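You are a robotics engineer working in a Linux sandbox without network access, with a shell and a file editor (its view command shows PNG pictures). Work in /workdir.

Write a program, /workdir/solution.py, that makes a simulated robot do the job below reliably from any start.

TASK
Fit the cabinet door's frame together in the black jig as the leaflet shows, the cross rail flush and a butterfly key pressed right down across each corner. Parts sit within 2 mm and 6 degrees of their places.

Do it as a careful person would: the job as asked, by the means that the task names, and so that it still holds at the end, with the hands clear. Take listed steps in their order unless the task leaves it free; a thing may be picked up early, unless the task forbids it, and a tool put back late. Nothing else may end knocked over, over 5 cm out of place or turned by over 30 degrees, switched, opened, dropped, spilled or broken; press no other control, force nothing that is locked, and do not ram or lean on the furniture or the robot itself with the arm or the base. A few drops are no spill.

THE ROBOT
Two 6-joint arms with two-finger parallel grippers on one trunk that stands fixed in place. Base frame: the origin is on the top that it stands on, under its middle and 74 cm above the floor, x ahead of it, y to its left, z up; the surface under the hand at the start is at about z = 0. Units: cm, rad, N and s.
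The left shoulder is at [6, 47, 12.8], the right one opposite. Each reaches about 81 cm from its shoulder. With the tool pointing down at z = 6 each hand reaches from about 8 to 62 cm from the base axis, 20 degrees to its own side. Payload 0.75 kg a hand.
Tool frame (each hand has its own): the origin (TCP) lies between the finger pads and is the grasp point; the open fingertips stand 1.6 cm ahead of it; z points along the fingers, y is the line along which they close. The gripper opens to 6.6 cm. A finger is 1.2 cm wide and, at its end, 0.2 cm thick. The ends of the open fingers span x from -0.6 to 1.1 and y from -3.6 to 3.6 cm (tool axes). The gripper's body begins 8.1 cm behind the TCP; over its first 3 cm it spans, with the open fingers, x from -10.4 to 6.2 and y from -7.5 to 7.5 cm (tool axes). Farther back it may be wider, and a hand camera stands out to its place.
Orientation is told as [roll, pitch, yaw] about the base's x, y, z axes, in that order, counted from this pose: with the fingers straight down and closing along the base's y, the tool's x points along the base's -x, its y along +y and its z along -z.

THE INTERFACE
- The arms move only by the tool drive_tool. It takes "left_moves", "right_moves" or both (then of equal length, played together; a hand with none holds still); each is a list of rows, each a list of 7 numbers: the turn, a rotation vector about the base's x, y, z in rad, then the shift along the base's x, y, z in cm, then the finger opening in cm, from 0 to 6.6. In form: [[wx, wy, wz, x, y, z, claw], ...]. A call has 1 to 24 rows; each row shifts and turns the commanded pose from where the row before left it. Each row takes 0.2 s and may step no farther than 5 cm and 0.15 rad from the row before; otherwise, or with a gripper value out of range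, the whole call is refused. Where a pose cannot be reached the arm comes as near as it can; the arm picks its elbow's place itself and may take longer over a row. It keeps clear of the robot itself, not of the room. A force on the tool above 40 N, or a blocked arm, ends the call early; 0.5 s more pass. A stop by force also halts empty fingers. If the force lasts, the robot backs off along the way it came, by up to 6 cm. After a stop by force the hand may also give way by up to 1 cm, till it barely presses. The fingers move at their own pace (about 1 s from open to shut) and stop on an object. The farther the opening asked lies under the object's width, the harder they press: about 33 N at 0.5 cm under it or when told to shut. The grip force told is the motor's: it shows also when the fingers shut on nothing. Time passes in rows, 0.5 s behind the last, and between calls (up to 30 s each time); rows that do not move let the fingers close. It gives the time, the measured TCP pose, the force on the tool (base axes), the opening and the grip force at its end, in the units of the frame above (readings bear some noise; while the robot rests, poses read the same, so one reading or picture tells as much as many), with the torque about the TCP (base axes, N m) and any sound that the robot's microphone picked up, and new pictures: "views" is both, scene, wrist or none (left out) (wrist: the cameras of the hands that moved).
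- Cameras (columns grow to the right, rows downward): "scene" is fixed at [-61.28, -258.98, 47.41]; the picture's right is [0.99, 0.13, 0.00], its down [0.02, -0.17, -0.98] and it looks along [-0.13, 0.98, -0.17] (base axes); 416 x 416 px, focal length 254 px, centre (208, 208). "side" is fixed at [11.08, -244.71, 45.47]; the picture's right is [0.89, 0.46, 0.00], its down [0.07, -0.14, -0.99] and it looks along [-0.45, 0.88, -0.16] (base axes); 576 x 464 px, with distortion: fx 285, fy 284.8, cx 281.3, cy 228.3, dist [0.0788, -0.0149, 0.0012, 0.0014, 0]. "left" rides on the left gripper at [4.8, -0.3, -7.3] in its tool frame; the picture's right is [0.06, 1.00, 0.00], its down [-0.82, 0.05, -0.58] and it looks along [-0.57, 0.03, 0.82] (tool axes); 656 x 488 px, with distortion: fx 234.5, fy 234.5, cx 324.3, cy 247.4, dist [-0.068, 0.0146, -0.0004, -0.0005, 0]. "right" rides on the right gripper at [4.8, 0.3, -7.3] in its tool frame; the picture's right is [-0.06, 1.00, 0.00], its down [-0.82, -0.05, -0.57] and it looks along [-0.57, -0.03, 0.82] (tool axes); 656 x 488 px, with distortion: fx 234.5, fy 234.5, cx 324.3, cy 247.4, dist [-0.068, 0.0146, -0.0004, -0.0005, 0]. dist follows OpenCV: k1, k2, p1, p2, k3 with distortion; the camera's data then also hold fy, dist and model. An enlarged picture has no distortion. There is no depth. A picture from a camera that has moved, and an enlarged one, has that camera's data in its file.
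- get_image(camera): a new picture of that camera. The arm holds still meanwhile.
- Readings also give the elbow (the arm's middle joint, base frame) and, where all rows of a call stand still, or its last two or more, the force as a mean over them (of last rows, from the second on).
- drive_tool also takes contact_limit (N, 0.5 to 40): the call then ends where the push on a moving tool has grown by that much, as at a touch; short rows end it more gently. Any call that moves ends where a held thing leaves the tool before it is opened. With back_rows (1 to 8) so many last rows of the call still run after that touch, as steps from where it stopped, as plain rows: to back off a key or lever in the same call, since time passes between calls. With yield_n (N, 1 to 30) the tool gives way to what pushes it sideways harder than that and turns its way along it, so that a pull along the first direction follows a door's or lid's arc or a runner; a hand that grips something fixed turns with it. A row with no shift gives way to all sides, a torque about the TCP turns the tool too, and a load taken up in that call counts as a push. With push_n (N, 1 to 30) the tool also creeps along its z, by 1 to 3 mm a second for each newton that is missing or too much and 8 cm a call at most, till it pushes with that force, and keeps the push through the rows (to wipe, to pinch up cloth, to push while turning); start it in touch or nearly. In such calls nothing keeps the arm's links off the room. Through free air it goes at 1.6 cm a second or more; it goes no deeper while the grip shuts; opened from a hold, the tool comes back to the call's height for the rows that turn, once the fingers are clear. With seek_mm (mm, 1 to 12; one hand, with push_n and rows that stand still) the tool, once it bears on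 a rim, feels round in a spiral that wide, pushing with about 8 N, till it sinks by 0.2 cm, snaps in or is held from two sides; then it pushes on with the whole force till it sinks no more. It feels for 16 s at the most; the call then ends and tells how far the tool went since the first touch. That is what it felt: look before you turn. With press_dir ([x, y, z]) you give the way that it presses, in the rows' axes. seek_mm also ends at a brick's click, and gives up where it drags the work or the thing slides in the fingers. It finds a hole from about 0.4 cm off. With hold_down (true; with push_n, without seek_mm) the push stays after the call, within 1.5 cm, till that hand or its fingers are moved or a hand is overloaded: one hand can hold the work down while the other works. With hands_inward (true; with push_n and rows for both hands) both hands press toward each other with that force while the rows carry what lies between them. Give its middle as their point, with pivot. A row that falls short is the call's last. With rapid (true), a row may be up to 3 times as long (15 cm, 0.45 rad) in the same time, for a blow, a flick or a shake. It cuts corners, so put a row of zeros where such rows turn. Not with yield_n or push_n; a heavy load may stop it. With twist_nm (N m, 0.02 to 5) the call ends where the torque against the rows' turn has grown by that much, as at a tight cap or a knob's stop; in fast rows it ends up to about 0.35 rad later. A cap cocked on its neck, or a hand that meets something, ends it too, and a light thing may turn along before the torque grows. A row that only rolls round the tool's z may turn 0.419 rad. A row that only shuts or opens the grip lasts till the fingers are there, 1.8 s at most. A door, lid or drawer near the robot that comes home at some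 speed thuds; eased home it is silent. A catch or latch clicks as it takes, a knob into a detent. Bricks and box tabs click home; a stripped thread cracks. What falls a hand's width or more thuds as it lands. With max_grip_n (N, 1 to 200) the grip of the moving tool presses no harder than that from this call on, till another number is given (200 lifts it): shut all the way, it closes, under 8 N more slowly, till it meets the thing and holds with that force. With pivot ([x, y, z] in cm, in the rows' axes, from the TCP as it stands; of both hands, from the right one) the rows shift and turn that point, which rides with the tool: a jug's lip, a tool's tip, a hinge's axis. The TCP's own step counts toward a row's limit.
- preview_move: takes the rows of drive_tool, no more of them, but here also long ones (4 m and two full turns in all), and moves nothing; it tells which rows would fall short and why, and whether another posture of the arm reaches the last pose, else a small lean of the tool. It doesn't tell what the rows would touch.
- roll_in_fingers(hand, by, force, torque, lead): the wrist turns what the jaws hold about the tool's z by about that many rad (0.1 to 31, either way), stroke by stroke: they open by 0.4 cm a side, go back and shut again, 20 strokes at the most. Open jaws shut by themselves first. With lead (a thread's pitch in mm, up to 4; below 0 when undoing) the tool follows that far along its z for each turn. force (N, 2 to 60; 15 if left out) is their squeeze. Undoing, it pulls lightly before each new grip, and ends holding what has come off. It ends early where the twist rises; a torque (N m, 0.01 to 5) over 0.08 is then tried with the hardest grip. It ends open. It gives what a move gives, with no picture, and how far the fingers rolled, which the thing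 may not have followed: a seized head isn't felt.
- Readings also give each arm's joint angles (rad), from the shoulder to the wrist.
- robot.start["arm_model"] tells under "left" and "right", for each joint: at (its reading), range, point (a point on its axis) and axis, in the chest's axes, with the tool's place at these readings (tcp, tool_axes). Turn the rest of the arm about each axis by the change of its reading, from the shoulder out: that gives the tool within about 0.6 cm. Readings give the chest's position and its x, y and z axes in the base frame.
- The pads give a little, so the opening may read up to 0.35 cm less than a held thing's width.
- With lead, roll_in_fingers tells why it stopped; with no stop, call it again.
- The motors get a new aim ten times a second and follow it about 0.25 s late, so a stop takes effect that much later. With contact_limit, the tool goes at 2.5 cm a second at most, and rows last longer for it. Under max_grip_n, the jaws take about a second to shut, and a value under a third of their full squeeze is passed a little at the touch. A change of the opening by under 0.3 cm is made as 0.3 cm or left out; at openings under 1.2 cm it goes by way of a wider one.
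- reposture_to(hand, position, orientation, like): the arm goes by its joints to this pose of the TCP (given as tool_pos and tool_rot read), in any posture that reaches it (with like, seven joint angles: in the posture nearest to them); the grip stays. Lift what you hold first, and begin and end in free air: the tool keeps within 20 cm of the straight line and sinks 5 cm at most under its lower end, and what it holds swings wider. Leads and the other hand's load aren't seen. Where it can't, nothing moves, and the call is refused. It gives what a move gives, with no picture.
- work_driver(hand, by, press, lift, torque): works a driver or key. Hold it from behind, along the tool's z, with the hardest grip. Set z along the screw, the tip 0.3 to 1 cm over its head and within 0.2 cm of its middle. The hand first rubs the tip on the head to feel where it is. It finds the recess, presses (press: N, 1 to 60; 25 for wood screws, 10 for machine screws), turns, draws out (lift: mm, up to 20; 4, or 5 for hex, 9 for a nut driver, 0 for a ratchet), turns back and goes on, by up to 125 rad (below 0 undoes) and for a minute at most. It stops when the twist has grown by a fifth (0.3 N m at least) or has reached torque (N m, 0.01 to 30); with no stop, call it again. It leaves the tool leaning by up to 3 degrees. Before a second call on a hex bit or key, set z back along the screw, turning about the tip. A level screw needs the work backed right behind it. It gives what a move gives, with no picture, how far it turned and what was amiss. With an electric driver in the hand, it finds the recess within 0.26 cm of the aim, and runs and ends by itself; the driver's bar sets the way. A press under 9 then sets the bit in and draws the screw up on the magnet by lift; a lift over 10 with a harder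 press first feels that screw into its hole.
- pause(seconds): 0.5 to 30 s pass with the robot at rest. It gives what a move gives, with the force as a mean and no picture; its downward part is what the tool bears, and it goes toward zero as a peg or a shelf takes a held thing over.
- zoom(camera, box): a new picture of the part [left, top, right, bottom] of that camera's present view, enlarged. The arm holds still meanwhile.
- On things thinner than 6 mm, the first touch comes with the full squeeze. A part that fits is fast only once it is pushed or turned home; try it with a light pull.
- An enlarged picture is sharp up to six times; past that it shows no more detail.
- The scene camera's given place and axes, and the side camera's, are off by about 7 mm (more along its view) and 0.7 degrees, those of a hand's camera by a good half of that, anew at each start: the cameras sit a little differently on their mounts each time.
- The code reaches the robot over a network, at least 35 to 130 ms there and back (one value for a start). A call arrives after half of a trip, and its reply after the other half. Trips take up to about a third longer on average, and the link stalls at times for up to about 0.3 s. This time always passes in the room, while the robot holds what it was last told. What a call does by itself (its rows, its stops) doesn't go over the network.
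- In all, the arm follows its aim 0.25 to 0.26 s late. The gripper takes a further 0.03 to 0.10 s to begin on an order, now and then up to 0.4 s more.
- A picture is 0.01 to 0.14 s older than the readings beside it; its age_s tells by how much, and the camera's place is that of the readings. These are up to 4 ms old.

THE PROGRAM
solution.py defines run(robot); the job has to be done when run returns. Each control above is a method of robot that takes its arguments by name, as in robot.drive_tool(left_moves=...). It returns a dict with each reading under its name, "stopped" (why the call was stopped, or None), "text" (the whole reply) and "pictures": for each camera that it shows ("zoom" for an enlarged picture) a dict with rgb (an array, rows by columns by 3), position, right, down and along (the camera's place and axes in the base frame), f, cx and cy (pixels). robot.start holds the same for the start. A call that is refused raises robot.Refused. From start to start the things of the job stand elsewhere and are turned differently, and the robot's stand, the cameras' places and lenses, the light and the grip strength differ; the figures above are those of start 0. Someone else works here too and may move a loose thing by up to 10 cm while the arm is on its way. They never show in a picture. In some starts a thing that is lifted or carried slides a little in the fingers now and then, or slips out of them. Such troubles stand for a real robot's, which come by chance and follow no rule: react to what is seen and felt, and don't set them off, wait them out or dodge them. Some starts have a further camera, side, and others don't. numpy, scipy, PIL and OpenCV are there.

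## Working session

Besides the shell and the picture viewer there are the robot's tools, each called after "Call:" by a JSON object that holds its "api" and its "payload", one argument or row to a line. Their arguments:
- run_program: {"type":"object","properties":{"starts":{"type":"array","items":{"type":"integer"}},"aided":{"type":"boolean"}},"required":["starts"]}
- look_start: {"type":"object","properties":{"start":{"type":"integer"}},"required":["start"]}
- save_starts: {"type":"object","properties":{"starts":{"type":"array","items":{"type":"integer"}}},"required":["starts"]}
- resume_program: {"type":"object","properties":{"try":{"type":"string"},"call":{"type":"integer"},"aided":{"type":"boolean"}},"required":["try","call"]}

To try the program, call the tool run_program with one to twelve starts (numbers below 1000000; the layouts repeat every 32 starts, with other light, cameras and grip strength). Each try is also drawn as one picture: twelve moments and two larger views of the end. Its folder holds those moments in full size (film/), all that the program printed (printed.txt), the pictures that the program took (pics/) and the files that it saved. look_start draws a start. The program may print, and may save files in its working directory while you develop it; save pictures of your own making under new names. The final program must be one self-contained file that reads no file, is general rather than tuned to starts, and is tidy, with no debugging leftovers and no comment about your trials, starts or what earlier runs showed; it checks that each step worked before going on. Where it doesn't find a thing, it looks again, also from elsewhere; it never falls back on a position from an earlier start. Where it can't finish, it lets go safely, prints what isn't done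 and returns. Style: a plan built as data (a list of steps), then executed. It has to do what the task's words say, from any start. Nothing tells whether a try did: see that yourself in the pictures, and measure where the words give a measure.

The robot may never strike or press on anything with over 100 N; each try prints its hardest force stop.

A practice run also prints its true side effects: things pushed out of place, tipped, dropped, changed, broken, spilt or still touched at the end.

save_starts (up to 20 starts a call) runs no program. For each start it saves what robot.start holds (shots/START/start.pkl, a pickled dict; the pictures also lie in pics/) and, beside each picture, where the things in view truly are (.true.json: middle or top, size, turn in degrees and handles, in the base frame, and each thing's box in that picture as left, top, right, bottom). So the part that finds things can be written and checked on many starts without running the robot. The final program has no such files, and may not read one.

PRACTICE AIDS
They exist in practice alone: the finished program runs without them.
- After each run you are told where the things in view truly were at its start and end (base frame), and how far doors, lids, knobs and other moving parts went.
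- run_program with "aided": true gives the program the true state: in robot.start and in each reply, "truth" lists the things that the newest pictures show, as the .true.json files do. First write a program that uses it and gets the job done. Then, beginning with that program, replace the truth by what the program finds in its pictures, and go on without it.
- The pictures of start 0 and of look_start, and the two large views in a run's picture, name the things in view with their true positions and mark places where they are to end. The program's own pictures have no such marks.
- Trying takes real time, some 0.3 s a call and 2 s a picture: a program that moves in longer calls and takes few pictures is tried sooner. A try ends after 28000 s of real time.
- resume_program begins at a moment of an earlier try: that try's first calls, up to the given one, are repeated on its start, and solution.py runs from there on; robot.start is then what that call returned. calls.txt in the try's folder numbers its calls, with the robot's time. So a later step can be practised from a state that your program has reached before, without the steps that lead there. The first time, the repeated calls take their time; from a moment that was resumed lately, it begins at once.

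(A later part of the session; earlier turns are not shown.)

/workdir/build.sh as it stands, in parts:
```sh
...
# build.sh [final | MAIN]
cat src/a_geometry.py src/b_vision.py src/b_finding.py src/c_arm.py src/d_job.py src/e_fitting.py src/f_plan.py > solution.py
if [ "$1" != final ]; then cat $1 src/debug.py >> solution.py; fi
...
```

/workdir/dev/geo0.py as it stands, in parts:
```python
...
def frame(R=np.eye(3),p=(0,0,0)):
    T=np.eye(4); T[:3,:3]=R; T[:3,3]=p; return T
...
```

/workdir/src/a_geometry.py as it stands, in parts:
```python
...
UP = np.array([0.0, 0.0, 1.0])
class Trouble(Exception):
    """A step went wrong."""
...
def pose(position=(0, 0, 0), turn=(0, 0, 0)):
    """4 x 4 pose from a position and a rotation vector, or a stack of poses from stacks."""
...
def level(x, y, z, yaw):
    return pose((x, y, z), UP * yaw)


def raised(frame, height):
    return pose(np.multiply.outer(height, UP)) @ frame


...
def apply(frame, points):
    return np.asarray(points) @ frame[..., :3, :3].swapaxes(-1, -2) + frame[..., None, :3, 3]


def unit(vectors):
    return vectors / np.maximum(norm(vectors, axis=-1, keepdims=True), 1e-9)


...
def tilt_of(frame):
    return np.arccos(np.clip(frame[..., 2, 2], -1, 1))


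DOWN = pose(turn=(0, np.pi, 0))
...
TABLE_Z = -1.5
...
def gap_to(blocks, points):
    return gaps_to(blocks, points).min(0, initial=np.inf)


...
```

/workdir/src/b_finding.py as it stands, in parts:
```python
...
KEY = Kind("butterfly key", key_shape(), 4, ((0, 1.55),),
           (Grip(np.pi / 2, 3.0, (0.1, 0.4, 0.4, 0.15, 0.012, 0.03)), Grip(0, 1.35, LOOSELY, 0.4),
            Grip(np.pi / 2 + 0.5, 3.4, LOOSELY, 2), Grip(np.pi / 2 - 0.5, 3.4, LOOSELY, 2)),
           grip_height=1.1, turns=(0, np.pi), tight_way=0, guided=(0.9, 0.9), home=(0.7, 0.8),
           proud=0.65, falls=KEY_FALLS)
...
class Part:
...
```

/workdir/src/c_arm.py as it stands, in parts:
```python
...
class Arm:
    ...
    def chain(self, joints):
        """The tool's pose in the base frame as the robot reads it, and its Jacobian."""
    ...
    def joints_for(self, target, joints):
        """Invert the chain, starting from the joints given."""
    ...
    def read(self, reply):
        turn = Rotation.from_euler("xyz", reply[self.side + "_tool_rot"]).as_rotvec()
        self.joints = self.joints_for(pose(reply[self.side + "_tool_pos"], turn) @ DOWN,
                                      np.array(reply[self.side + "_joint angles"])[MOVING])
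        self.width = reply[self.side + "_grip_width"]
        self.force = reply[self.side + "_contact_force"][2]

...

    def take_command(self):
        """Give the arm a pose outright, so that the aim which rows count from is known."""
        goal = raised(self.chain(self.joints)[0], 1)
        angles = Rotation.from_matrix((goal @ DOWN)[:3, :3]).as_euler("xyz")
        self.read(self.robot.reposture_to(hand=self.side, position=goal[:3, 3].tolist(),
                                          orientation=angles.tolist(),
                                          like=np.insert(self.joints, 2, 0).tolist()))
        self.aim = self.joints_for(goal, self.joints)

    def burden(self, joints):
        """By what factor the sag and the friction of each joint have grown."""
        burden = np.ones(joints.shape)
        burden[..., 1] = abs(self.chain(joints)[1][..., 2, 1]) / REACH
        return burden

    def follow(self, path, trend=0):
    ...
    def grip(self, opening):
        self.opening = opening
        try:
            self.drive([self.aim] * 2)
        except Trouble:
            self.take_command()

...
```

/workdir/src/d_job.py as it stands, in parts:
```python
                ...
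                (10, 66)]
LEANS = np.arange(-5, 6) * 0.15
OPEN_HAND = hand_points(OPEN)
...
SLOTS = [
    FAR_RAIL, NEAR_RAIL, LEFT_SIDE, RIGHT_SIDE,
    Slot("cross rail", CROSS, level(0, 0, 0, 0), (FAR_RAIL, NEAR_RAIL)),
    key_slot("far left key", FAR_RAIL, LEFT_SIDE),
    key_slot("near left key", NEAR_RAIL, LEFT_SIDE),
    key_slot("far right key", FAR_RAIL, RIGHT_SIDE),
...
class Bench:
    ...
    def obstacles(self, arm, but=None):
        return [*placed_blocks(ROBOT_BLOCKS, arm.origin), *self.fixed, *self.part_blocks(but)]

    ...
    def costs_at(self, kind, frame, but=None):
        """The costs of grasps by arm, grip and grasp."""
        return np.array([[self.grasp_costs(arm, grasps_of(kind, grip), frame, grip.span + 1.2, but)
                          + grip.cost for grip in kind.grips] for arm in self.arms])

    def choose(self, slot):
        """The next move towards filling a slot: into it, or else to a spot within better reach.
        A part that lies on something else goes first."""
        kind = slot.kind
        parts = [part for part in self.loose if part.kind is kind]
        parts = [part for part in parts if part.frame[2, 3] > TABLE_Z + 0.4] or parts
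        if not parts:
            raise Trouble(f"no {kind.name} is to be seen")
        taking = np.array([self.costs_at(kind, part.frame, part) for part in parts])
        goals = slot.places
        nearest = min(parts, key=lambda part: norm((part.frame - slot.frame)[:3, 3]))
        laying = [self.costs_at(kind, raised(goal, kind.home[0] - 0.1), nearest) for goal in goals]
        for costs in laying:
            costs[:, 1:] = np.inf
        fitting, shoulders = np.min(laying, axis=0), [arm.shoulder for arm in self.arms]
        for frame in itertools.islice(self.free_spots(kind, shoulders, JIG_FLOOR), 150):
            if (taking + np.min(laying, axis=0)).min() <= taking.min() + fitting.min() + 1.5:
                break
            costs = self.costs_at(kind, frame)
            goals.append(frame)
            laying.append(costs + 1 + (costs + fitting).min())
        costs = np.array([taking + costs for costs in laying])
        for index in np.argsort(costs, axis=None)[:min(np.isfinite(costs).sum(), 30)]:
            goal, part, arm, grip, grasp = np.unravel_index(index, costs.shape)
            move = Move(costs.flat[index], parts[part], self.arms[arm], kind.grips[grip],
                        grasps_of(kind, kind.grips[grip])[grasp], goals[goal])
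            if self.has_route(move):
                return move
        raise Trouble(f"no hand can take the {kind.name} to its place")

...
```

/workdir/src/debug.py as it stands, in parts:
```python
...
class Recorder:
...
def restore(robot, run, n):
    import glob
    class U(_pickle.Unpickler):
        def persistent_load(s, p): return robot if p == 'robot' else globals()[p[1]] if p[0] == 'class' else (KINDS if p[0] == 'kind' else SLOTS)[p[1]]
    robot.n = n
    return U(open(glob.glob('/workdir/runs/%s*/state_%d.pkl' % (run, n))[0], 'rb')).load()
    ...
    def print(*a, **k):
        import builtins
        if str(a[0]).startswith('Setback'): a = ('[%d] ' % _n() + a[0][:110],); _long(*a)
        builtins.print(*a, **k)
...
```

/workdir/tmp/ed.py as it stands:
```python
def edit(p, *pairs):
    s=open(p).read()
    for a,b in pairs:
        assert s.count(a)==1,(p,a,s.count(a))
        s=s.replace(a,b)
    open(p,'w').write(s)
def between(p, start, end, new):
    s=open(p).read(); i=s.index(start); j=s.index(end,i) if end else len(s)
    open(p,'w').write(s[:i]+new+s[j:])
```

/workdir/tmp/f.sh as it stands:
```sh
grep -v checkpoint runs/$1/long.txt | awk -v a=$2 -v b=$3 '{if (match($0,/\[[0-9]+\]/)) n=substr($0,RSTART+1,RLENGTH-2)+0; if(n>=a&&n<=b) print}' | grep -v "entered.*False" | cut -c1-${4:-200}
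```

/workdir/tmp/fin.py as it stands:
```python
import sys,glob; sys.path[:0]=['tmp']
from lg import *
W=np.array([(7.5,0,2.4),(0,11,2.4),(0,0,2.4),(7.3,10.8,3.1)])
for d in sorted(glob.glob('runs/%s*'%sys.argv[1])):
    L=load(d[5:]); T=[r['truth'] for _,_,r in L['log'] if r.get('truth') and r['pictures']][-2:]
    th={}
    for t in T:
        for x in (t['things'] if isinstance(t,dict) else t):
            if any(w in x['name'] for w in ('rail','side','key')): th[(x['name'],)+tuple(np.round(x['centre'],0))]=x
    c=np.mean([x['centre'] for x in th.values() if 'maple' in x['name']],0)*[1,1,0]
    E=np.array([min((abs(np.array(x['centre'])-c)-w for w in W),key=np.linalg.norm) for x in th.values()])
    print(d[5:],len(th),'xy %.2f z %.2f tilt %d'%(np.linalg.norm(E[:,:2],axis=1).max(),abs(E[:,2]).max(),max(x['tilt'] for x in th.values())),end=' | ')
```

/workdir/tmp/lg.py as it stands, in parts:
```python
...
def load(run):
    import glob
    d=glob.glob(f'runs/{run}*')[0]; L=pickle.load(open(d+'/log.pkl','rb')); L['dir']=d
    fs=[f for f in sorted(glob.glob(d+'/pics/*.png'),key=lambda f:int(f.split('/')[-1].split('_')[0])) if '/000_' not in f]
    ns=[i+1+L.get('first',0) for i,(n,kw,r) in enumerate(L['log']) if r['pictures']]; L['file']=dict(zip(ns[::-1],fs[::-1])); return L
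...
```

Call:
{"api": "run_program", "payload": {
  "starts": [130,131,136,137,139,140,142,144,145,147,149,151],
  "aided": true
}}

```text
start 130: the program ran to its end; ended at 802 s after 564 calls; force stops 0; side effects: none; picture: runs/059_start130/film.png
truly, at the start (base frame, cm): long maple rail middle [27.1, -5.9, 0.9], turned 0.0 degrees; long maple rail middle [21.4, 5.0, 0.9], turned -162.0 degrees; short maple side middle [15.5, -28.2, 0.9], turned -121.0 degrees; short maple side middle [13.0, -66.7, 0.9], turned 167.0 degrees; walnut cross rail middle [45.0, 13.0, 0.9], turned 149.0 degrees; walnut butterfly key middle [33.5, -54.2, 1.0], turned 80.0 degrees; walnut butterfly key middle [16.2, -55.3, 1.0], turned 68.0 degrees; walnut butterfly key middle [45.1, -46.2, 1.0], turned -95.0 degrees; spindle knob middle [38.0, 41.0, 18.7], turned -90.0 degrees; clamping washer middle [38.0, 41.0, 17.0], turned -90.0 degrees; worn sanding sleeve middle [38.0, 41.0, 12.4], turned -90.0 degrees; blue scrap tray middle [34.0, 63.5, 1.8], turned -90.0 degrees; sanding machine leaflet middle [62.3, 62.5, 13.3], turned -90.0 degrees; new sanding sleeve middle [31.0, 23.5, 3.8], turned -90.0 degrees; cabinet door leaflet middle [61.7, -27.1, 13.3], turned -87.0 degrees
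truly, at the end (base frame, cm): long maple rail middle [28.5, -25.0, 2.4], turned -90.0 degrees; long maple rail middle [43.5, -25.1, 2.4], turned 90.0 degrees; short maple side middle [36.0, -14.0, 2.4], turned 180.0 degrees; short maple side middle [36.0, -36.0, 2.4], turned 0.0 degrees; walnut cross rail middle [36.0, -25.0, 2.4], turned 0.0 degrees; walnut butterfly key middle [28.7, -35.8, 3.1], turned 135.0 degrees; walnut butterfly key middle [43.3, -35.8, 3.1], turned 44.0 degrees; blue scrap tray middle [34.0, 63.5, 1.8], turned -90.0 degrees; worn sanding sleeve middle [38.0, 41.0, 12.4], turned -90.0 degrees; sanding machine leaflet middle [62.3, 62.5, 13.3], turned -90.0 degrees
[73] survey llsscbbbb tall 2 cal [6, 6]
l10/0 l10/0 s12/0 s16/0 c8/0 c16/3 b10/1 b9/1 b11/1 b12/2 The frame is fitted together.
calls 564 real 435 s, cpu 44 s

start 131: the program ran to its end; ended at 1075 s after 708 calls; force stops 0; side effects: none; picture: runs/059_start131/film.png
truly, at the start (base frame, cm): long maple rail middle [31.5, 21.5, 0.9], turned 0.0 degrees; long maple rail middle [38.6, 28.5, 0.9], turned 1.0 degrees; short maple side middle [31.4, -23.0, 0.9], turned -1.0 degrees; short maple side middle [19.3, -29.5, 0.9], turned 179.0 degrees; walnut cross rail middle [32.7, 43.0, 0.9], turned 77.0 degrees; walnut butterfly key middle [28.7, -37.3, 1.0], turned -18.0 degrees; walnut butterfly key middle [33.1, -30.7, 1.0], turned 115.0 degrees; walnut butterfly key middle [47.4, -29.9, 1.0], turned -129.0 degrees; cabinet door leaflet middle [57.1, -1.7, 13.3], turned -92.0 degrees
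truly, at the end (base frame, cm): long maple rail middle [23.5, 0.0, 2.4], turned -90.0 degrees; long maple rail middle [38.5, 0.0, 2.4], turned 90.0 degrees; short maple side middle [30.9, -11.0, 2.4], turned 0.0 degrees; short maple side middle [31.0, 11.0, 2.4], turned -180.0 degrees; walnut cross rail middle [31.0, 0.0, 2.4], turned -180.0 degrees; walnut butterfly key middle [38.3, 10.8, 3.1], turned -44.0 degrees; walnut butterfly key middle [23.7, 10.8, 3.1], turned -135.0 degrees; walnut butterfly key middle [38.3, -10.8, 3.1], turned -135.0 degrees; walnut butterfly key middle [23.7, -10.8, 3.1], turned -46.0 degrees; spindle knob middle [33.0, 66.0, 18.7], turned -90.0 degrees; clamping washer middle [33.0, 66.0, 17.0], turned -90.0 degrees; worn sanding sleeve middle [33.0, 66.0, 12.4], turned -90.0 degrees; new sanding sleeve middle [26.0, 48.5, 3.8], turned -90.0 degrees; maple guide bar middle [24.5, -82.0, 0.9], turned 0.0 degrees; blue scrap tray middle [29.0, 88.5, 1.8], turned -90.0 degrees; sanding machine leaflet middle [57.3, 87.5, 13.3], turned -90.0 degrees
[72] survey llsscbbbb tall 2 cal [6, 6]
l7/0 [111] Setback in 'fit the near rail': the long rail is no longer where it was
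[153] survey lsscbbbb tall 2 cal [8, 6]
l13/0 s9/0 s12/0 s17/1 c14/1 b10/0 b9/1 b8/0 b7/0 b9/1 b7/0 b10/1 The frame is fitted together.
calls 708 real 595 s, cpu 61 s

start 136: the program ran to its end; ended at 1326 s after 846 calls; force stops 0; side effects: none; picture: runs/059_start136/film.png
truly, at the start (base frame, cm): long maple rail middle [27.5, 21.4, 0.9], turned 3.0 degrees; long maple rail middle [38.3, 29.9, 0.9], turned 4.0 degrees; short maple side middle [26.1, -19.6, 0.9], turned 176.0 degrees; short maple side middle [32.7, -31.0, 0.9], turned 155.0 degrees; walnut cross rail middle [27.0, 43.1, 0.9], turned 179.0 degrees; walnut butterfly key middle [18.0, -33.2, 1.0], turned 142.0 degrees; walnut butterfly key middle [19.9, -45.1, 1.0], turned -156.0 degrees; walnut butterfly key middle [51.2, -29.5, 1.0], turned -96.0 degrees; walnut butterfly key middle [48.2, -34.2, 1.0], turned 151.0 degrees; cabinet door leaflet middle [56.9, -1.7, 13.3], turned -92.0 degrees
truly, at the end (base frame, cm): long maple rail middle [23.5, 0.0, 2.4], turned -90.0 degrees; long maple rail middle [38.5, -0.1, 2.4], turned 90.0 degrees; short maple side middle [31.0, -11.0, 2.4], turned 0.0 degrees; short maple side middle [31.0, 11.0, 2.4], turned -180.0 degrees; walnut cross rail middle [31.0, -0.1, 2.4], turned 0.0 degrees; walnut butterfly key middle [23.6, 10.8, 3.1], turned 45.0 degrees; walnut butterfly key middle [23.7, -10.8, 3.1], turned 134.0 degrees; walnut butterfly key middle [38.3, -10.9, 3.1], turned 45.0 degrees; walnut butterfly key middle [38.2, 10.8, 3.1], turned -46.0 degrees; clamping washer middle [33.0, 66.0, 17.0], turned -90.0 degrees; worn sanding sleeve middle [33.0, 66.0, 12.4], turned -90.0 degrees; new sanding sleeve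 middle [26.0, 48.5, 3.8], turned -90.0 degrees; maple guide bar middle [24.5, -82.0, 0.9], turned 0.0 degrees; blue scrap tray middle [29.0, 88.5, 1.8], turned -90.0 degrees; sanding machine leaflet middle [57.3, 87.5, 13.3], turned -90.0 degrees
[71] survey llsscbbbb tall 2 cal [6, 6]
l10/0 l11/0 [171] Setback in 'fit the left side': the right arm was stopped (stopped in row 5 (right hand): the held thing left 
[219] survey sscbbbb tall 2 cal [10, 8]
s10/0 s14/1 [315] Setback in 'fit the right side': the right arm was stopped (stopped in row 6 (right hand): the held thing left
[363] survey scbbbb tall 2 cal [12, 10]
s14/4 c16/3 b8/0 b11/1 b9/0 b10/1 b9/0 b10/1 b9/0 b10/1 The frame is fitted together.
calls 846 real 812 s, cpu 147 s

start 137: the program ran to its end; ended at 1366 s after 708 calls; force stops 0; side effects: none; picture: runs/059_start137/film.png
truly, at the start (base frame, cm): long maple rail middle [23.8, 21.7, 0.9], turned -3.0 degrees; long maple rail middle [31.5, 29.5, 0.9], turned 0.0 degrees; short maple side middle [33.9, -43.1, 0.9], turned -16.0 degrees; short maple side middle [8.1, -18.1, 0.9], turned 24.0 degrees; walnut cross rail middle [7.7, 29.7, 0.9], turned 12.0 degrees; walnut butterfly key middle [30.9, -21.4, 1.0], turned -119.0 degrees; walnut butterfly key middle [42.8, -31.2, 1.0], turned -7.0 degrees; walnut butterfly key middle [41.6, -23.7, 1.0], turned 163.0 degrees; cabinet door leaflet middle [56.7, -3.7, 13.3], turned -89.0 degrees
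truly, at the end (base frame, cm): long maple rail middle [38.5, 0.0, 2.4], turned 90.0 degrees; long maple rail middle [23.5, 0.0, 2.4], turned -90.0 degrees; short maple side middle [31.0, -11.0, 2.4], turned 0.0 degrees; short maple side middle [30.9, 11.0, 2.4], turned 180.0 degrees; walnut cross rail middle [31.0, 0.0, 2.4], turned 0.0 degrees; walnut butterfly key middle [9.0, -30.6, 1.0], turned -57.0 degrees; walnut butterfly key middle [13.6, 3.1, 0.9], turned 74.0 degrees; walnut butterfly key middle [42.8, -31.2, 1.0], turned -7.0 degrees; walnut butterfly key middle [41.6, -23.7, 1.0], turned 163.0 degrees; worn sanding sleeve middle [33.0, 66.0, 12.4], turned -90.0 degrees; new sanding sleeve middle [26.0, 48.5, 3.8], turned -90.0 degrees; maple guide bar middle [24.5, -82.0, 0.9], turned 0.0 degrees
[71] survey llsscbbbb tall 2 cal [6, 6]
l17/5 l10/0 s9/0 s13/0 s16/0 c13/0 b11/0 [399] Setback in 'fit the far left key': the left arm was stopped (stopped in row 5 (left hand): the held thing left
[447] survey bbbb tall 2 cal [16, 8]
[447] Setback in 'fit the far left key': no hand can take the butterfly key to its place
[499] survey bbbb tall 2 cal [20, 8]
[499] Setback in 'fit the far left key': no hand can take the butterfly key to its place
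[550] survey bbbb tall 2 cal [24, 8]
[550] Setback in 'fit the far left key': no hand can take the butterfly key to its place
[601] survey bbbb tall 2 cal [28, 8]
[601] Setback in 'fit the far left key': no hand can take the butterfly key to its place
[653] survey bbbb tall 2 cal [32, 8]
[653] Setback in 'fit the far left key': no hand can take the butterfly key to its place
[704] survey bbbb tall 2 cal [36, 8]
Not done: fit the far left key; fit the near left key; fit the far right key; fit the near right key; check the whole frame; take the hands clear
calls 708 real 942 s, cpu 307 s

start 139: the program ran to its end; ended at 1324 s after 845 calls; force stops 0; side effects: none; picture: runs/059_start139/film.png
truly, at the start (base frame, cm): long maple rail middle [30.6, 14.2, 0.9], turned -2.0 degrees; long maple rail middle [35.1, 22.2, 0.9], turned -3.0 degrees; short maple side middle [40.3, -25.9, 0.9], turned 10.0 degrees; short maple side middle [10.0, -27.1, 0.9], turned 137.0 degrees; walnut cross rail middle [43.7, 37.4, 0.9], turned 113.0 degrees; walnut butterfly key middle [34.7, -36.7, 1.0], turned 55.0 degrees; walnut butterfly key middle [39.9, -35.0, 1.0], turned 46.0 degrees; walnut butterfly key middle [27.7, -36.5, 1.0], turned -71.0 degrees; walnut butterfly key middle [60.2, -35.3, 1.0], turned 44.0 degrees; cabinet door leaflet middle [62.0, -3.8, 13.3], turned -90.0 degrees; new sanding sleeve middle [31.0, 43.5, 3.8], turned -90.0 degrees
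truly, at the end (base frame, cm): long maple rail middle [28.5, -5.0, 2.4], turned -90.0 degrees; long maple rail middle [43.5, -4.9, 2.4], turned 90.0 degrees; short maple side middle [36.1, -16.0, 2.4], turned 0.0 degrees; short maple side middle [36.0, 6.0, 2.4], turned -180.0 degrees; walnut cross rail middle [36.0, -5.0, 2.4], turned -180.0 degrees; walnut butterfly key middle [43.3, 5.9, 3.1], turned 135.0 degrees; walnut butterfly key middle [28.6, 5.8, 3.1], turned -134.0 degrees; walnut butterfly key middle [43.4, -15.7, 3.1], turned 47.0 degrees; walnut butterfly key middle [28.8, -15.8, 3.1], turned -44.0 degrees; worn sanding sleeve middle [38.0, 61.0, 12.4], turned -90.0 degrees; blue scrap tray middle [34.0, 83.5, 1.8], turned -90.0 degrees; maple guide bar middle [29.5, -87.0, 0.9], turned 0.0 degrees; new sanding sleeve middle [31.0, 43.5, 3.8], turned -90.0 degrees
[71] survey llsscbbbb tall 2 cal [6, 6]
l9/0 [126] Setback in 'fit the far rail': the right arm was stopped (stopped in row 10 (right hand): the held thing left 
[174] survey llsscbbbb tall 2 cal [6, 8]
l9/1 l9/0 s8/0 s11/0 [344] Setback in 'fit the right side': the right arm was stopped (stopped in row 6 (right hand): the held thing left
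[391] survey scbbbb tall 2 cal [10, 11]
s26/1 [451] Setback in 'fit the cross rail': the cross rail is no longer where it was
[493] survey cbbbb tall 2 cal [10, 13]
c13/0 c12/0 b9/0 b7/1 b6/0 b12/2 b9/0 The frame is fitted together.
calls 845 real 770 s, cpu 118 s

start 140: the program ran to its end; ended at 13 s after 10 calls; force stops 0; side effects: none; picture: runs/059_start140/film.png
truly, at the start (base frame, cm): long maple rail middle [17.7, 20.4, 0.9], turned -1.0 degrees; long maple rail middle [18.9, 26.4, 0.9], turned -1.0 degrees; short maple side middle [46.3, -32.4, 0.9], turned -69.0 degrees; short maple side middle [21.1, -20.9, 0.9], turned -6.0 degrees; walnut cross rail middle [31.4, 38.7, 0.9], turned 23.0 degrees; walnut butterfly key middle [14.5, -27.3, 1.0], turned 64.0 degrees; walnut butterfly key middle [22.5, -37.5, 1.0], turned 92.0 degrees; walnut butterfly key middle [29.6, -47.4, 1.0], turned -82.0 degrees; cabinet door leaflet middle [51.6, 1.1, 13.3], turned -88.0 degrees
truly, at the end (base frame, cm): long maple rail middle [17.7, 20.4, 0.9], turned -1.0 degrees; long maple rail middle [18.9, 26.4, 0.9], turned -1.0 degrees; short maple side middle [46.3, -32.4, 0.9], turned -69.0 degrees; short maple side middle [21.1, -20.9, 0.9], turned -6.0 degrees; walnut cross rail middle [31.4, 38.7, 0.9], turned 23.0 degrees; walnut butterfly key middle [29.6, -47.4, 1.0], turned -82.0 degrees; spindle knob middle [28.0, 66.0, 18.7], turned -90.0 degrees; clamping washer middle [28.0, 66.0, 17.0], turned -90.0 degrees; worn sanding sleeve middle [28.0, 66.0, 12.4], turned -90.0 degrees; new sanding sleeve middle [21.0, 48.5, 3.8], turned -90.0 degrees; maple guide bar middle [19.5, -82.0, 0.9], turned 0.0 degrees; blue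 scrap tray middle [24.0, 88.5, 1.8], turned -90.0 degrees; sanding machine leaflet middle [52.3, 87.5, 13.3], turned -90.0 degrees
[0] Setback in 'free the hands': it found no way there; nothing moved
[0] Setback in 'free the hands': it found no way there; nothing moved
[0] Setback in 'free the hands': it found no way there; nothing moved
[0] Setback in 'free the hands': it found no way there; nothing moved
[0] Setback in 'free the hands': it found no way there; nothing moved
[0] Setback in 'free the hands': it found no way there; nothing moved
Not done: find the jig; fit the far rail; fit the near rail; fit the left side; fit the right side; fit the cross rail; fit the far left key; fit the near left key; fit the far right key; fit the near right key; check the whole frame; take the hands clear
calls 3 real 4 s, cpu 0 s

start 142: the program ran to its end; ended at 1380 s after 842 calls; force stops 0; side effects: none; picture: runs/059_start142/film.png
truly, at the start (base frame, cm): long maple rail middle [37.2, 18.4, 0.9], turned 0.0 degrees; long maple rail middle [29.3, 24.2, 0.9], turned 179.0 degrees; short maple side middle [28.8, -30.0, 0.9], turned -83.0 degrees; short maple side middle [16.8, -19.8, 0.9], turned -63.0 degrees; walnut cross rail middle [29.1, 34.7, 0.9], turned 156.0 degrees; walnut butterfly key middle [22.0, -38.9, 1.0], turned 35.0 degrees; walnut butterfly key middle [39.0, -31.5, 1.0], turned -53.0 degrees; walnut butterfly key middle [62.1, -33.8, 1.0], turned 62.0 degrees; cabinet door leaflet middle [61.6, -6.5, 13.3], turned -88.0 degrees; new sanding sleeve middle [31.0, 43.5, 3.8], turned -90.0 degrees
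truly, at the end (base frame, cm): long maple rail middle [28.5, -5.0, 2.4], turned -90.0 degrees; long maple rail middle [43.5, -5.0, 2.4], turned 90.0 degrees; short maple side middle [36.1, -16.0, 2.4], turned 0.0 degrees; short maple side middle [36.0, 6.0, 2.4], turned -180.0 degrees; walnut cross rail middle [36.0, -5.0, 2.4], turned 0.0 degrees; walnut butterfly key middle [43.4, -15.8, 3.1], turned 45.0 degrees; walnut butterfly key middle [43.3, 5.8, 3.1], turned 135.0 degrees; walnut butterfly key middle [28.7, 5.8, 3.1], turned -135.0 degrees; walnut butterfly key middle [28.8, -15.8, 3.1], turned 135.0 degrees; clamping washer middle [38.0, 61.0, 17.0], turned -90.0 degrees; worn sanding sleeve middle [38.0, 61.0, 12.4], turned -90.0 degrees; blue scrap tray middle [34.0, 83.5, 1.8], turned -90.0 degrees; new sanding sleeve middle [31.0, 43.5, 3.8], turned -90.0 degrees; maple guide bar middle [29.5, -87.0, 0.9], turned 0.0 degrees
[71] survey llsscbbbb tall 2 cal [6, 6]
[90] Setback in 'fit the far rail': the left arm was stopped (stopped in row 18 (left hand): the held thing left th
[138] survey llsscbbbb tall 2 cal [8, 6]
l10/0 l8/0 [223] Setback in 'fit the left side': the short side is no longer where it was
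[267] survey sscbbbb tall 2 cal [10, 8]
s16/1 s12/0 c10/0 c18/1 b9/2 b14/8 [545] Setback in 'fit the near left key': the near left key has not stayed in
[595] survey bbb tall 2 cal [14, 14]
b8/0 b8/0 b11/1 b10/0 b15/0 The frame is fitted together.
calls 842 real 823 s, cpu 160 s

start 144: the program ran to its end; ended at 953 s after 650 calls; force stops 0; side effects: none; picture: runs/059_start144/film.png
truly, at the start (base frame, cm): long maple rail middle [30.5, 20.4, 0.9], turned 0.0 degrees; long maple rail middle [27.0, 27.1, 0.9], turned 2.0 degrees; short maple side middle [13.9, -7.2, 0.9], turned -83.0 degrees; short maple side middle [3.2, -27.5, 0.9], turned -23.0 degrees; walnut cross rail middle [26.6, 41.4, 0.9], turned -171.0 degrees; walnut butterfly key middle [17.2, -39.5, 1.0], turned -63.0 degrees; walnut butterfly key middle [37.2, -25.3, 1.0], turned -66.0 degrees; walnut butterfly key middle [42.0, -32.9, 1.0], turned -44.0 degrees; walnut butterfly key middle [37.0, -41.0, 1.0], turned -162.0 degrees; cabinet door leaflet middle [55.8, -5.0, 13.3], turned -92.0 degrees
truly, at the end (base frame, cm): long maple rail middle [38.5, 0.0, 2.4], turned 90.0 degrees; long maple rail middle [23.5, 0.0, 2.4], turned -90.0 degrees; short maple side middle [31.0, 11.0, 2.4], turned -180.0 degrees; short maple side middle [30.9, -11.0, 2.4], turned 0.0 degrees; walnut cross rail middle [31.0, 0.0, 2.4], turned 0.0 degrees; walnut butterfly key middle [23.6, -10.8, 3.1], turned -46.0 degrees; walnut butterfly key middle [38.3, -10.8, 3.1], turned 44.0 degrees; walnut butterfly key middle [23.7, 10.8, 3.1], turned 45.0 degrees; walnut butterfly key middle [38.3, 10.9, 3.1], turned 135.0 degrees; spindle knob middle [33.0, 66.0, 18.7],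 turned -90.0 degrees; worn sanding sleeve middle [33.0, 66.0, 12.4], turned -90.0 degrees; new sanding sleeve middle [26.0, 48.5, 3.8], turned -90.0 degrees; maple guide bar middle [24.5, -82.0, 0.9], turned 0.0 degrees
[72] survey llsscbbbb tall 2 cal [6, 6]
[76] Setback in 'fit the far rail': the long rail is no longer where it was
[117] survey llsscbbbb tall 2 cal [6, 6]
l11/0 l10/0 s19/2 s14/0 c12/0 b10/0 b15/3 b9/0 b11/3 b8/0 b10/4 The frame is fitted together.
calls 650 real 523 s, cpu 57 s

start 145: the program ran to its end; ended at 1058 s after 678 calls; force stops 0; side effects: none; picture: runs/059_start145/film.png
truly, at the start (base frame, cm): long maple rail middle [34.5, 15.5, 0.9], turned -1.0 degrees; long maple rail middle [35.7, 26.0, 0.9], turned -10.0 degrees; short maple side middle [38.1, -26.5, 0.9], turned -2.0 degrees; short maple side middle [37.0, -32.9, 0.9], turned 2.0 degrees; walnut cross rail middle [42.4, 40.1, 0.9], turned 98.0 degrees; walnut butterfly key middle [17.2, -21.9, 1.0], turned -62.0 degrees; walnut butterfly key middle [19.9, -45.3, 1.0], turned -15.0 degrees; walnut butterfly key middle [33.3, -39.5, 1.0], turned 38.0 degrees; walnut butterfly key middle [49.9, -35.2, 1.0], turned -57.0 degrees; cabinet door leaflet middle [61.5, -2.9, 13.3], turned -89.0 degrees; new sanding sleeve middle [31.0, 43.5, 3.8], turned -90.0 degrees
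truly, at the end (base frame, cm): long maple rail middle [43.5, -5.1, 2.4], turned 90.0 degrees; long maple rail middle [28.5, -5.0, 2.4], turned -90.0 degrees; short maple side middle [36.0, 6.0, 2.4], turned 180.0 degrees; short maple side middle [35.9, -16.0, 2.4], turned 0.0 degrees; walnut cross rail middle [36.0, -5.1, 2.4], turned 180.0 degrees; walnut butterfly key middle [28.6, 5.8, 3.1], turned -135.0 degrees; walnut butterfly key middle [28.6, -15.8, 3.1], turned 135.0 degrees; walnut butterfly key middle [43.2, -15.9, 3.1], turned -136.0 degrees; worn sanding sleeve middle [38.0, 61.0, 12.4], turned -90.0 degrees; blue scrap tray middle [34.0, 83.5, 1.8], turned -90.0 degrees; new sanding sleeve middle [31.0, 43.5, 3.8], turned -90.0 degrees; maple guide bar middle [29.5, -87.0, 0.9], turned 0.0 degrees
[71] survey llsscbbbb tall 2 cal [6, 6]
l8/0 l8/0 l10/0 ?l s10/0 s14/1 s17/4 c10/0 c12/0 b9/0 b5/0 b11/3 b8/0 b9/1 The frame is fitted together.
calls 678 real 608 s, cpu 89 s

start 147: the program ran to its end; ended at 937 s after 627 calls; force stops 0; side effects: none; picture: runs/059_start147/film.png
truly, at the start (base frame, cm): long maple rail middle [36.5, 10.2, 0.9], turned -9.0 degrees; long maple rail middle [53.3, 21.1, 0.9], turned 179.0 degrees; short maple side middle [16.2, -22.9, 0.9], turned 101.0 degrees; short maple side middle [39.9, -33.2, 0.9], turned -33.0 degrees; walnut cross rail middle [25.5, 28.1, 0.9], turned 3.0 degrees; walnut butterfly key middle [23.8, -42.2, 1.0], turned -91.0 degrees; walnut butterfly key middle [34.1, -56.8, 1.0], turned 129.0 degrees; walnut butterfly key middle [52.8, -37.7, 1.0], turned 7.0 degrees; cabinet door leaflet middle [62.4, -10.0, 13.3], turned -90.0 degrees; new sanding sleeve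 middle [31.0, 38.5, 3.8], turned -90.0 degrees
truly, at the end (base frame, cm): long maple rail middle [43.5, -10.0, 2.4], turned 90.0 degrees; long maple rail middle [28.5, -10.0, 2.4], turned -90.0 degrees; short maple side middle [36.1, -21.0, 2.4], turned 0.0 degrees; short maple side middle [36.1, 1.0, 2.4], turned -180.0 degrees; walnut cross rail middle [36.0, -10.0, 2.4], turned 0.0 degrees; walnut butterfly key middle [28.7, -20.8, 3.1], turned -44.0 degrees; spindle knob middle [38.0, 56.0, 18.7], turned -90.0 degrees; worn sanding sleeve middle [38.0, 56.0, 12.4], turned -90.0 degrees; new sanding sleeve middle [31.0, 38.5, 3.8], turned -90.0 degrees; maple guide bar middle [29.5, -92.0, 0.9], turned 0.0 degrees
[71] survey llsscbbbb tall 3 cal [6, 6]
l9/0 l9/0 l8/0 l10/0 s14/0 s18/1 c9/0 c13/1 b8/0 b8/1 b11/1 b8/0 The frame is fitted together.
calls 627 real 520 s, cpu 50 s

start 149: the program ran to its end; ended at 929 s after 646 calls; force stops 0; side effects: none; picture: runs/059_start149/film.png
truly, at the start (base frame, cm): long maple rail middle [28.1, 21.1, 0.9], turned -6.0 degrees; long maple rail middle [31.5, 29.5, 0.9], turned 0.0 degrees; short maple side middle [51.8, -34.0, 0.9], turned 69.0 degrees; short maple side middle [29.7, -28.4, 0.9], turned -169.0 degrees; walnut cross rail middle [22.9, 37.5, 0.9], turned -155.0 degrees; walnut butterfly key middle [32.7, -37.5, 1.0], turned -100.0 degrees; walnut butterfly key middle [43.5, -34.5, 1.0], turned 177.0 degrees; cabinet door leaflet middle [57.4, 0.0, 13.3], turned -90.0 degrees
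truly, at the end (base frame, cm): long maple rail middle [38.5, 0.0, 2.4], turned 90.0 degrees; long maple rail middle [23.5, 0.0, 2.4], turned -90.0 degrees; short maple side middle [31.0, -11.0, 2.4], turned 0.0 degrees; short maple side middle [31.0, 11.0, 2.4], turned -180.0 degrees; walnut cross rail middle [31.0, 0.0, 2.4], turned -180.0 degrees; walnut butterfly key middle [23.7, -10.8, 3.1], turned 135.0 degrees; walnut butterfly key middle [38.3, -10.8, 3.1], turned 45.0 degrees; walnut butterfly key middle [38.3, 10.8, 3.1], turned 135.0 degrees; walnut butterfly key middle [23.7, 10.8, 3.1], turned -134.0 degrees; spindle knob middle [33.0, 66.0, 18.7], turned -90.0 degrees; clamping washer middle [33.0, 66.0, 17.0], turned -90.0 degrees; worn sanding sleeve middle [33.0, 66.0, 12.4], turned -90.0 degrees; new sanding sleeve middle [26.0, 48.5, 3.8], turned -90.0 degrees; maple guide bar middle [24.5, -82.0, 0.9], turned 0.0 degrees; sanding machine leaflet middle [57.4, 87.5, 13.3], turned -90.0 degrees
[71] survey llsscbbbb tall 2 cal [6, 6]
l12/0 l14/0 s10/0 s14/0 s17/0 c12/2 b9/0 b10/2 b10/0 b12/2 b11/1 b12/1 The frame is fitted together.
calls 646 real 515 s, cpu 49 s

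start 151: the program ran to its end; ended at 980 s after 665 calls; force stops 0; side effects: none; picture: runs/059_start151/film.png
truly, at the start (base frame, cm): long maple rail middle [30.6, 21.0, 0.9], turned -1.0 degrees; long maple rail middle [31.5, 29.5, 0.9], turned 0.0 degrees; short maple side middle [52.1, -33.1, 0.9], turned 88.0 degrees; short maple side middle [19.9, -27.3, 0.9], turned 45.0 degrees; walnut cross rail middle [33.9, 44.7, 0.9], turned -107.0 degrees; walnut butterfly key middle [28.1, -41.6, 1.0], turned -41.0 degrees; walnut butterfly key middle [40.9, -28.3, 1.0], turned -59.0 degrees; walnut butterfly key middle [37.9, -39.7, 1.0], turned 18.0 degrees; cabinet door leaflet middle [56.7, 1.5, 13.3], turned -89.0 degrees
truly, at the end (base frame, cm): long maple rail middle [23.5, 0.1, 2.4], turned -90.0 degrees; long maple rail middle [38.5, 0.1, 2.4], turned 90.0 degrees; short maple side middle [31.0, -11.0, 2.4], turned 0.0 degrees; short maple side middle [31.0, 11.0, 2.4], turned -180.0 degrees; walnut cross rail middle [31.0, 0.1, 2.4], turned 180.0 degrees; walnut butterfly key middle [23.8, -10.8, 3.1], turned -45.0 degrees; walnut butterfly key middle [38.3, 10.8, 3.1], turned 135.0 degrees; walnut butterfly key middle [38.3, -10.8, 3.1], turned 46.0 degrees; walnut butterfly key middle [23.7, 10.9, 3.1], turned -135.0 degrees; worn sanding sleeve middle [33.0, 66.0, 12.4], turned -90.0 degrees; new sanding sleeve middle [26.0, 48.5, 3.8], turned -90.0 degrees; maple guide bar middle [24.5, -82.0, 0.9], turned 0.0 degrees; blue scrap tray middle [29.0, 88.5, 1.8], turned -90.0 degrees; sanding machine leaflet middle [57.3, 87.5, 13.3], turned -90.0 degrees
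[71] survey llsscbbbb tall 2 cal [6, 6]
l11/0 l9/0 s9/0 s13/1 s16/0 c11/0 b12/0 b8/1 b11/0 b8/1 b10/3 b10/0 b11/1 The frame is fitted together.
calls 665 real 576 s, cpu 87 s
```

```bash
cd /workdir; python tmp/fin.py 059
```

```text
059_start130 9 xy 0.10 z 0.00 tilt 0 | 059_start131 9 xy 0.08 z 0.00 tilt 0 | 059_start136 9 xy 0.10 z 0.00 tilt 0 | 059_start137 9 xy 24.65 z 2.10 tilt 90 | 059_start139 9 xy 0.13 z 0.00 tilt 0 | 
numpy/_core/fromnumeric.py:3860: RuntimeWarning: Mean of empty slice.
  return _methods._mean(a, axis=axis, dtype=dtype,
numpy/_core/_methods.py:144: RuntimeWarning: invalid value encountered in scalar divide
  ret = ret.dtype.type(ret / rcount)
Traceback (most recent call last):
  File "/workdir/tmp/fin.py", line 10, in <module>
    c=np.mean([x['centre'] for x in th.values() if 'maple' in x['name']],0)*[1,1,0]
      ~~~~~~~~~~~~~~~~~~~~~~~~~~~~~~~~~~~~~~~~~~~~~~~~~~~~~~~~~~~~~~~~~~~~~^~~~~~~~
TypeError: can't multiply sequence by non-int of type 'numpy.float64'
```

```bash
cd /workdir; cat runs/059_start140/calls.txt | cut -c1-330 | head -8; python - <<'E'
import sys; sys.path[:0]=['tmp']
from lg import *
L=load('059_start140'); s=L['start']
for k in s:
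    if k.startswith(('left','right')) and ('pos' in k or 'rot' in k or 'joint' in k or 'elbow' in k): print(k,s[k])
print(s['arm_model']['right']['range'])
E
sh tmp/f.sh 059_start137 385 450; sh tmp/f.sh 059_start142 520 640; grep "545\] entered" runs/059_start142/long.txt
```

```text
1 5.8 s drive_tool
2 8.1 s drive_tool
3 13.5 s drive_tool
left_tool_pos [35.14, 2.92, 21.31]
left_tool_rot [0.019, 0.012, -0.005]
left_joint angles [0.988, 0.819, 0.0, 0.328, 0.0, 2.018, 0.981]
left_elbow [20.3, 25.28, 29.0]
right_tool_pos [28.85, -20.47, 27.47]
right_tool_rot [-0.016, 0.014, 0.005]
right_joint angles [0.86, -0.007, 0.0, 1.424, 0.0, 1.745, 0.853]
right_elbow [9.81, -42.6, 42.81]
[[-3.05433, 3.05433], [-1.81514, 1.22173], [0.0, 0.0], [0.03491, 3.10669], [-3.05433, 3.05433], [-1.8326, 2.19911], [-3.05433, 3.05433]]
  [389] locate K1.00/122 0.01 0.01 -0.04 -0.00
  [398] load w 2.88 K0.65/122 K0.80/122 K0.34/88 K0.80/122 0.051 -0.207 0.015 0.001 0.000 0.005
  [399] STOPPED stopped in row 5 (left hand): the held thing left the tool; the commanded pose is now the measured one
[399] Setback in 'fit the far left key': the left arm was stopped (stopped in row 5 (left hand): the held thing left
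  [447] search butterfly key -8 2 4 cpu 23 11.8 -31.3 -1.5 t0.00 | -21.9 -30.6 -1.5 t0.00 | 10.6 -23.7 -1.5 t0.00 | -18.4 3.4 -0.7 t1.58
[447] survey bbbb tall 2 cal [16, 8]
[447] Setback in 'fit the far left key': no hand can take the butterfly key to its place
  [521] load w 2.89 K0.98/81 K1.00/70 K1.00/70 K0.99/70 -0.007 -0.148 -0.146 -0.015 -0.001 -0.003
  [525] load w 2.89 K0.96/70 K1.00/70 K1.00/70 K0.97/70 -0.008 -0.157 -0.246 -0.040 -0.001 0.001
  [525] gauge J0.78/139 R0.93/107 S0.94/109 -0.096 0.118 0.051 0.000 0.000 0.035
  [541] settle True n 14 wig 8 1.4,1.7,8.4*(5) 1.2,1.8,8.5*(7) 1.0,2.0,8.3*(9) 1.8,2.2,8.2*(10) 1.6,2.2,8.2*(11) 1.3,2.3,8.1*(11) 1.1,2.3,8.0*(11) 0.0,2.4,8.0*(11) 53 7 -15 F 7 7 14
[545] Setback in 'fit the near left key': the near left key has not stayed in
  [595] search butterfly key -8 11 2 cpu 23 -14.2 -33.8 -1.5 t0.00 | 26.1 -29.0 -1.5 t0.00 | -7.5 11.1 1.6 t0.66
[595] survey bbb tall 2 cal [14, 14]
[595] near left key left span 3.0 cost 1.2 lean 0.45 spot 0.0 
  [599] locate K0.71/68 -0.37 0.05 0.25 -0.07
  [605] locate K0.76/70 0.03 -0.08 -0.10 0.01
  [613] load w 2.9 K0.26/70 K0.76/63 K0.78/63 K0.29/58 -0.183 -0.382 -0.105 -0.061 -0.003 -0.017
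  [616] load w 2.9 K0.70/63 K0.70/63 K0.70/63 K0.63/65 0.008 -0.014 0.003 -0.008 0.001 0.003
  [616] gauge J0.71/92 R0.93/197 S0.98/173 -0.293 -0.050 0.097 0.000 0.000 0.015
  [626] settle True n 8 wig 0 -1.0,0.7,18.0(0) -0.6,0.3,15.4(0) 0.1,-0.2,12.7(0) -0.1,0.1,11.0(1) -0.9,0.1,7.7(0) -1.4,-0.4,6.8(1) -1.4,-0.6,4.5(2) -1.5,-0.5,3.5(3) -6 2 -6 F 1 1 5
  [630] entered butterfly key K0.77/70 K0.83/70 K0.69/70 0.09 -0.03 0.28 0.01 -0.01 -0.01 True
  [545] entered butterfly key K0.47/70 K0.47/70 K0.49/70 0.01 -0.00 1.07 -0.01 0.01 -0.00 False
```

```bash
cd /workdir; cat > tmp/e5.py <<'E'
import sys; sys.path[:0]=['tmp']
from ed import *
between('src/c_arm.py',"    def take_command(","    def burden(",'''    def take_command(self):
        """Give the arm a pose outright, so that the aim which rows count from is known."""
        here, self.aim = self.chain(self.joints)[0], self.joints
        outwards = unit((here[:3, 3] - self.pivots[1]) * (1, 1, 0))
        for up, out in ((1, 0), (1, -2), (2, 2), (2, -6), (4, 4)):
            goal = pose(up * UP + out * outwards) @ here
            angles = Rotation.from_matrix((goal @ DOWN)[:3, :3]).as_euler("xyz")
            with contextlib.suppress(self.robot.Refused):
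                self.read(self.robot.reposture_to(
                    hand=self.side, position=goal[:3, 3].tolist(), orientation=angles.tolist(),
                    like=np.insert(self.joints, 2, 0).tolist()))
                self.aim = self.joints_for(goal, self.joints)
                return

''')
edit('src/d_job.py',
("LEANS = np.arange(-5, 6) * 0.15","LEANS = np.arange(-7, 8) * 0.15"),
("""        parts = [part for part in self.loose if part.kind is kind]
        parts = [part for part in parts if part.frame[2, 3] > TABLE_Z + 0.4] or parts
        if not parts:
            raise Trouble(f"no {kind.name} is to be seen")
        taking = np.array([self.costs_at(kind, part.frame, part) for part in parts])
""","""        parts = [part for part in self.loose if part.kind is kind]
        if not parts:
            raise Trouble(f"no {kind.name} is to be seen")
        for part in parts:
            if kind is KEY and tilt_of(part.frame) > 0.7:  # either of its faces may serve as top
                part.frame = min(part.frame, part.frame @ pose(UP * kind.shape.height) @ DOWN,
                                 key=lambda frame: self.costs_at(kind, frame, part).min())
        taking = np.array([self.costs_at(kind, part.frame, part)
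                           - 20 * (part.frame[2, 3] > TABLE_Z + 0.4) for part in parts])
"""))
E
python tmp/e5.py; ./build.sh; cat > tmp/k3.py <<'E'
import sys,glob,time,itertools; sys.path[:0]=['tmp']
from lg import *; import solution as S
from multiprocessing import Pool
class R: pass
def one(seed):
    rng=np.random.default_rng(seed); run,n=(('059_start137',447),('058_start122',479),('058_start121',719))[seed%3]
    j=S.restore(R(),run,n); j=j[0] if isinstance(j,tuple) else j
    keys=[p for p in j.loose if p.kind is S.KEY]; p=min(keys,key=lambda p:p.frame[2,2]); j.loose=[]
    for a in j.arms: a.mishaps=[]
    end=seed%2 and seed>2
    if seed:
        while True:
            b=S.apply(j.arms[0].origin,(rng.uniform(12,52),rng.uniform(-45,22),0))[0]
            f=S.level(*b[:2],0,rng.uniform(0,6.3))@S.pose(turn=(0,np.pi/2,0) if end else (np.pi/2,0,0))
            P=S.Part(S.KEY,f).points; bl=j.obstacles(j.arms[0])
            for z in np.arange(5,-2,-.05):
                if S.gap_to(bl,P+(z-P[:,2].min())*S.UP).min()<0: break
            f=S.raised(f,z+.05-P[:,2].min())
            if z<3 and S.gap_to(bl,f[:3,3]*[1,1,0]+S.UP*(z-.1))<0.01: break
        p.frame=f
    j.loose=[p]; t=time.time(); at=S.apply(S.inv(j.arms[0].origin),p.frame[:3,3])[0]
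    try: m=j.choose(S.SLOTS[5+seed%4]); r='ok %.1f lean %.2f span %.1f'%(m.cost+20*(p.frame[2,3]>-1.1),S.tilt_of(m.grasp@S.DOWN),m.grip.span)
    except S.Trouble: r='FAIL take %.1f'%j.costs_at(S.KEY,p.frame,p).min()
    return seed,'end' if end else 'flank',at.round().tolist(),p.frame[:2,3].round().tolist(),r,round(time.time()-t)
if __name__=='__main__':
    O=Pool(2).map(one,range(int(sys.argv[1])),1)
    print(O[0]); [print(*o) for o in O if 'FAIL' in o[4]]
    for k in ('flank','end'): print(k,sum('ok' in o[4] for o in O if o[1]==k),'of',sum(o[1]==k for o in O))
    print('cpu',np.percentile([o[5] for o in O],[50,90,100]), [o[4] for o in O[:12]])
E
timeout 570 python tmp/k3.py 60
```

```text
(no output)
```

```bash
cd /workdir; pkill -f k3.py; export OMP_NUM_THREADS=1 OPENBLAS_NUM_THREADS=1; timeout 300 python - <<'E'
import sys; sys.path[:0]=['tmp']
import k3
for s in range(5): print(k3.one(s),flush=True)
E
```

```text
(0, 'flank', [12.0, 3.0, 1.0], [-18.0, 3.0], 'ok 7.0 lean 0.90 span 3.0', 41)
(1, 'flank', [32.0, 19.0, 1.0], [1.0, 19.0], 'ok 6.3 lean 1.05 span 3.0', 43)
(2, 'flank', [22.0, -25.0, 1.0], [-16.0, -21.0], 'ok 7.4 lean 0.90 span 3.0', 42)
(3, 'end', [15.0, -29.0, 2.0], [-14.0, -31.0], 'ok 6.8 lean 0.90 span 1.4', 49)
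(4, 'flank', [15.0, -4.0, 1.0], [-16.0, -4.0], 'ok 7.1 lean 0.90 span 3.0', 52)
```

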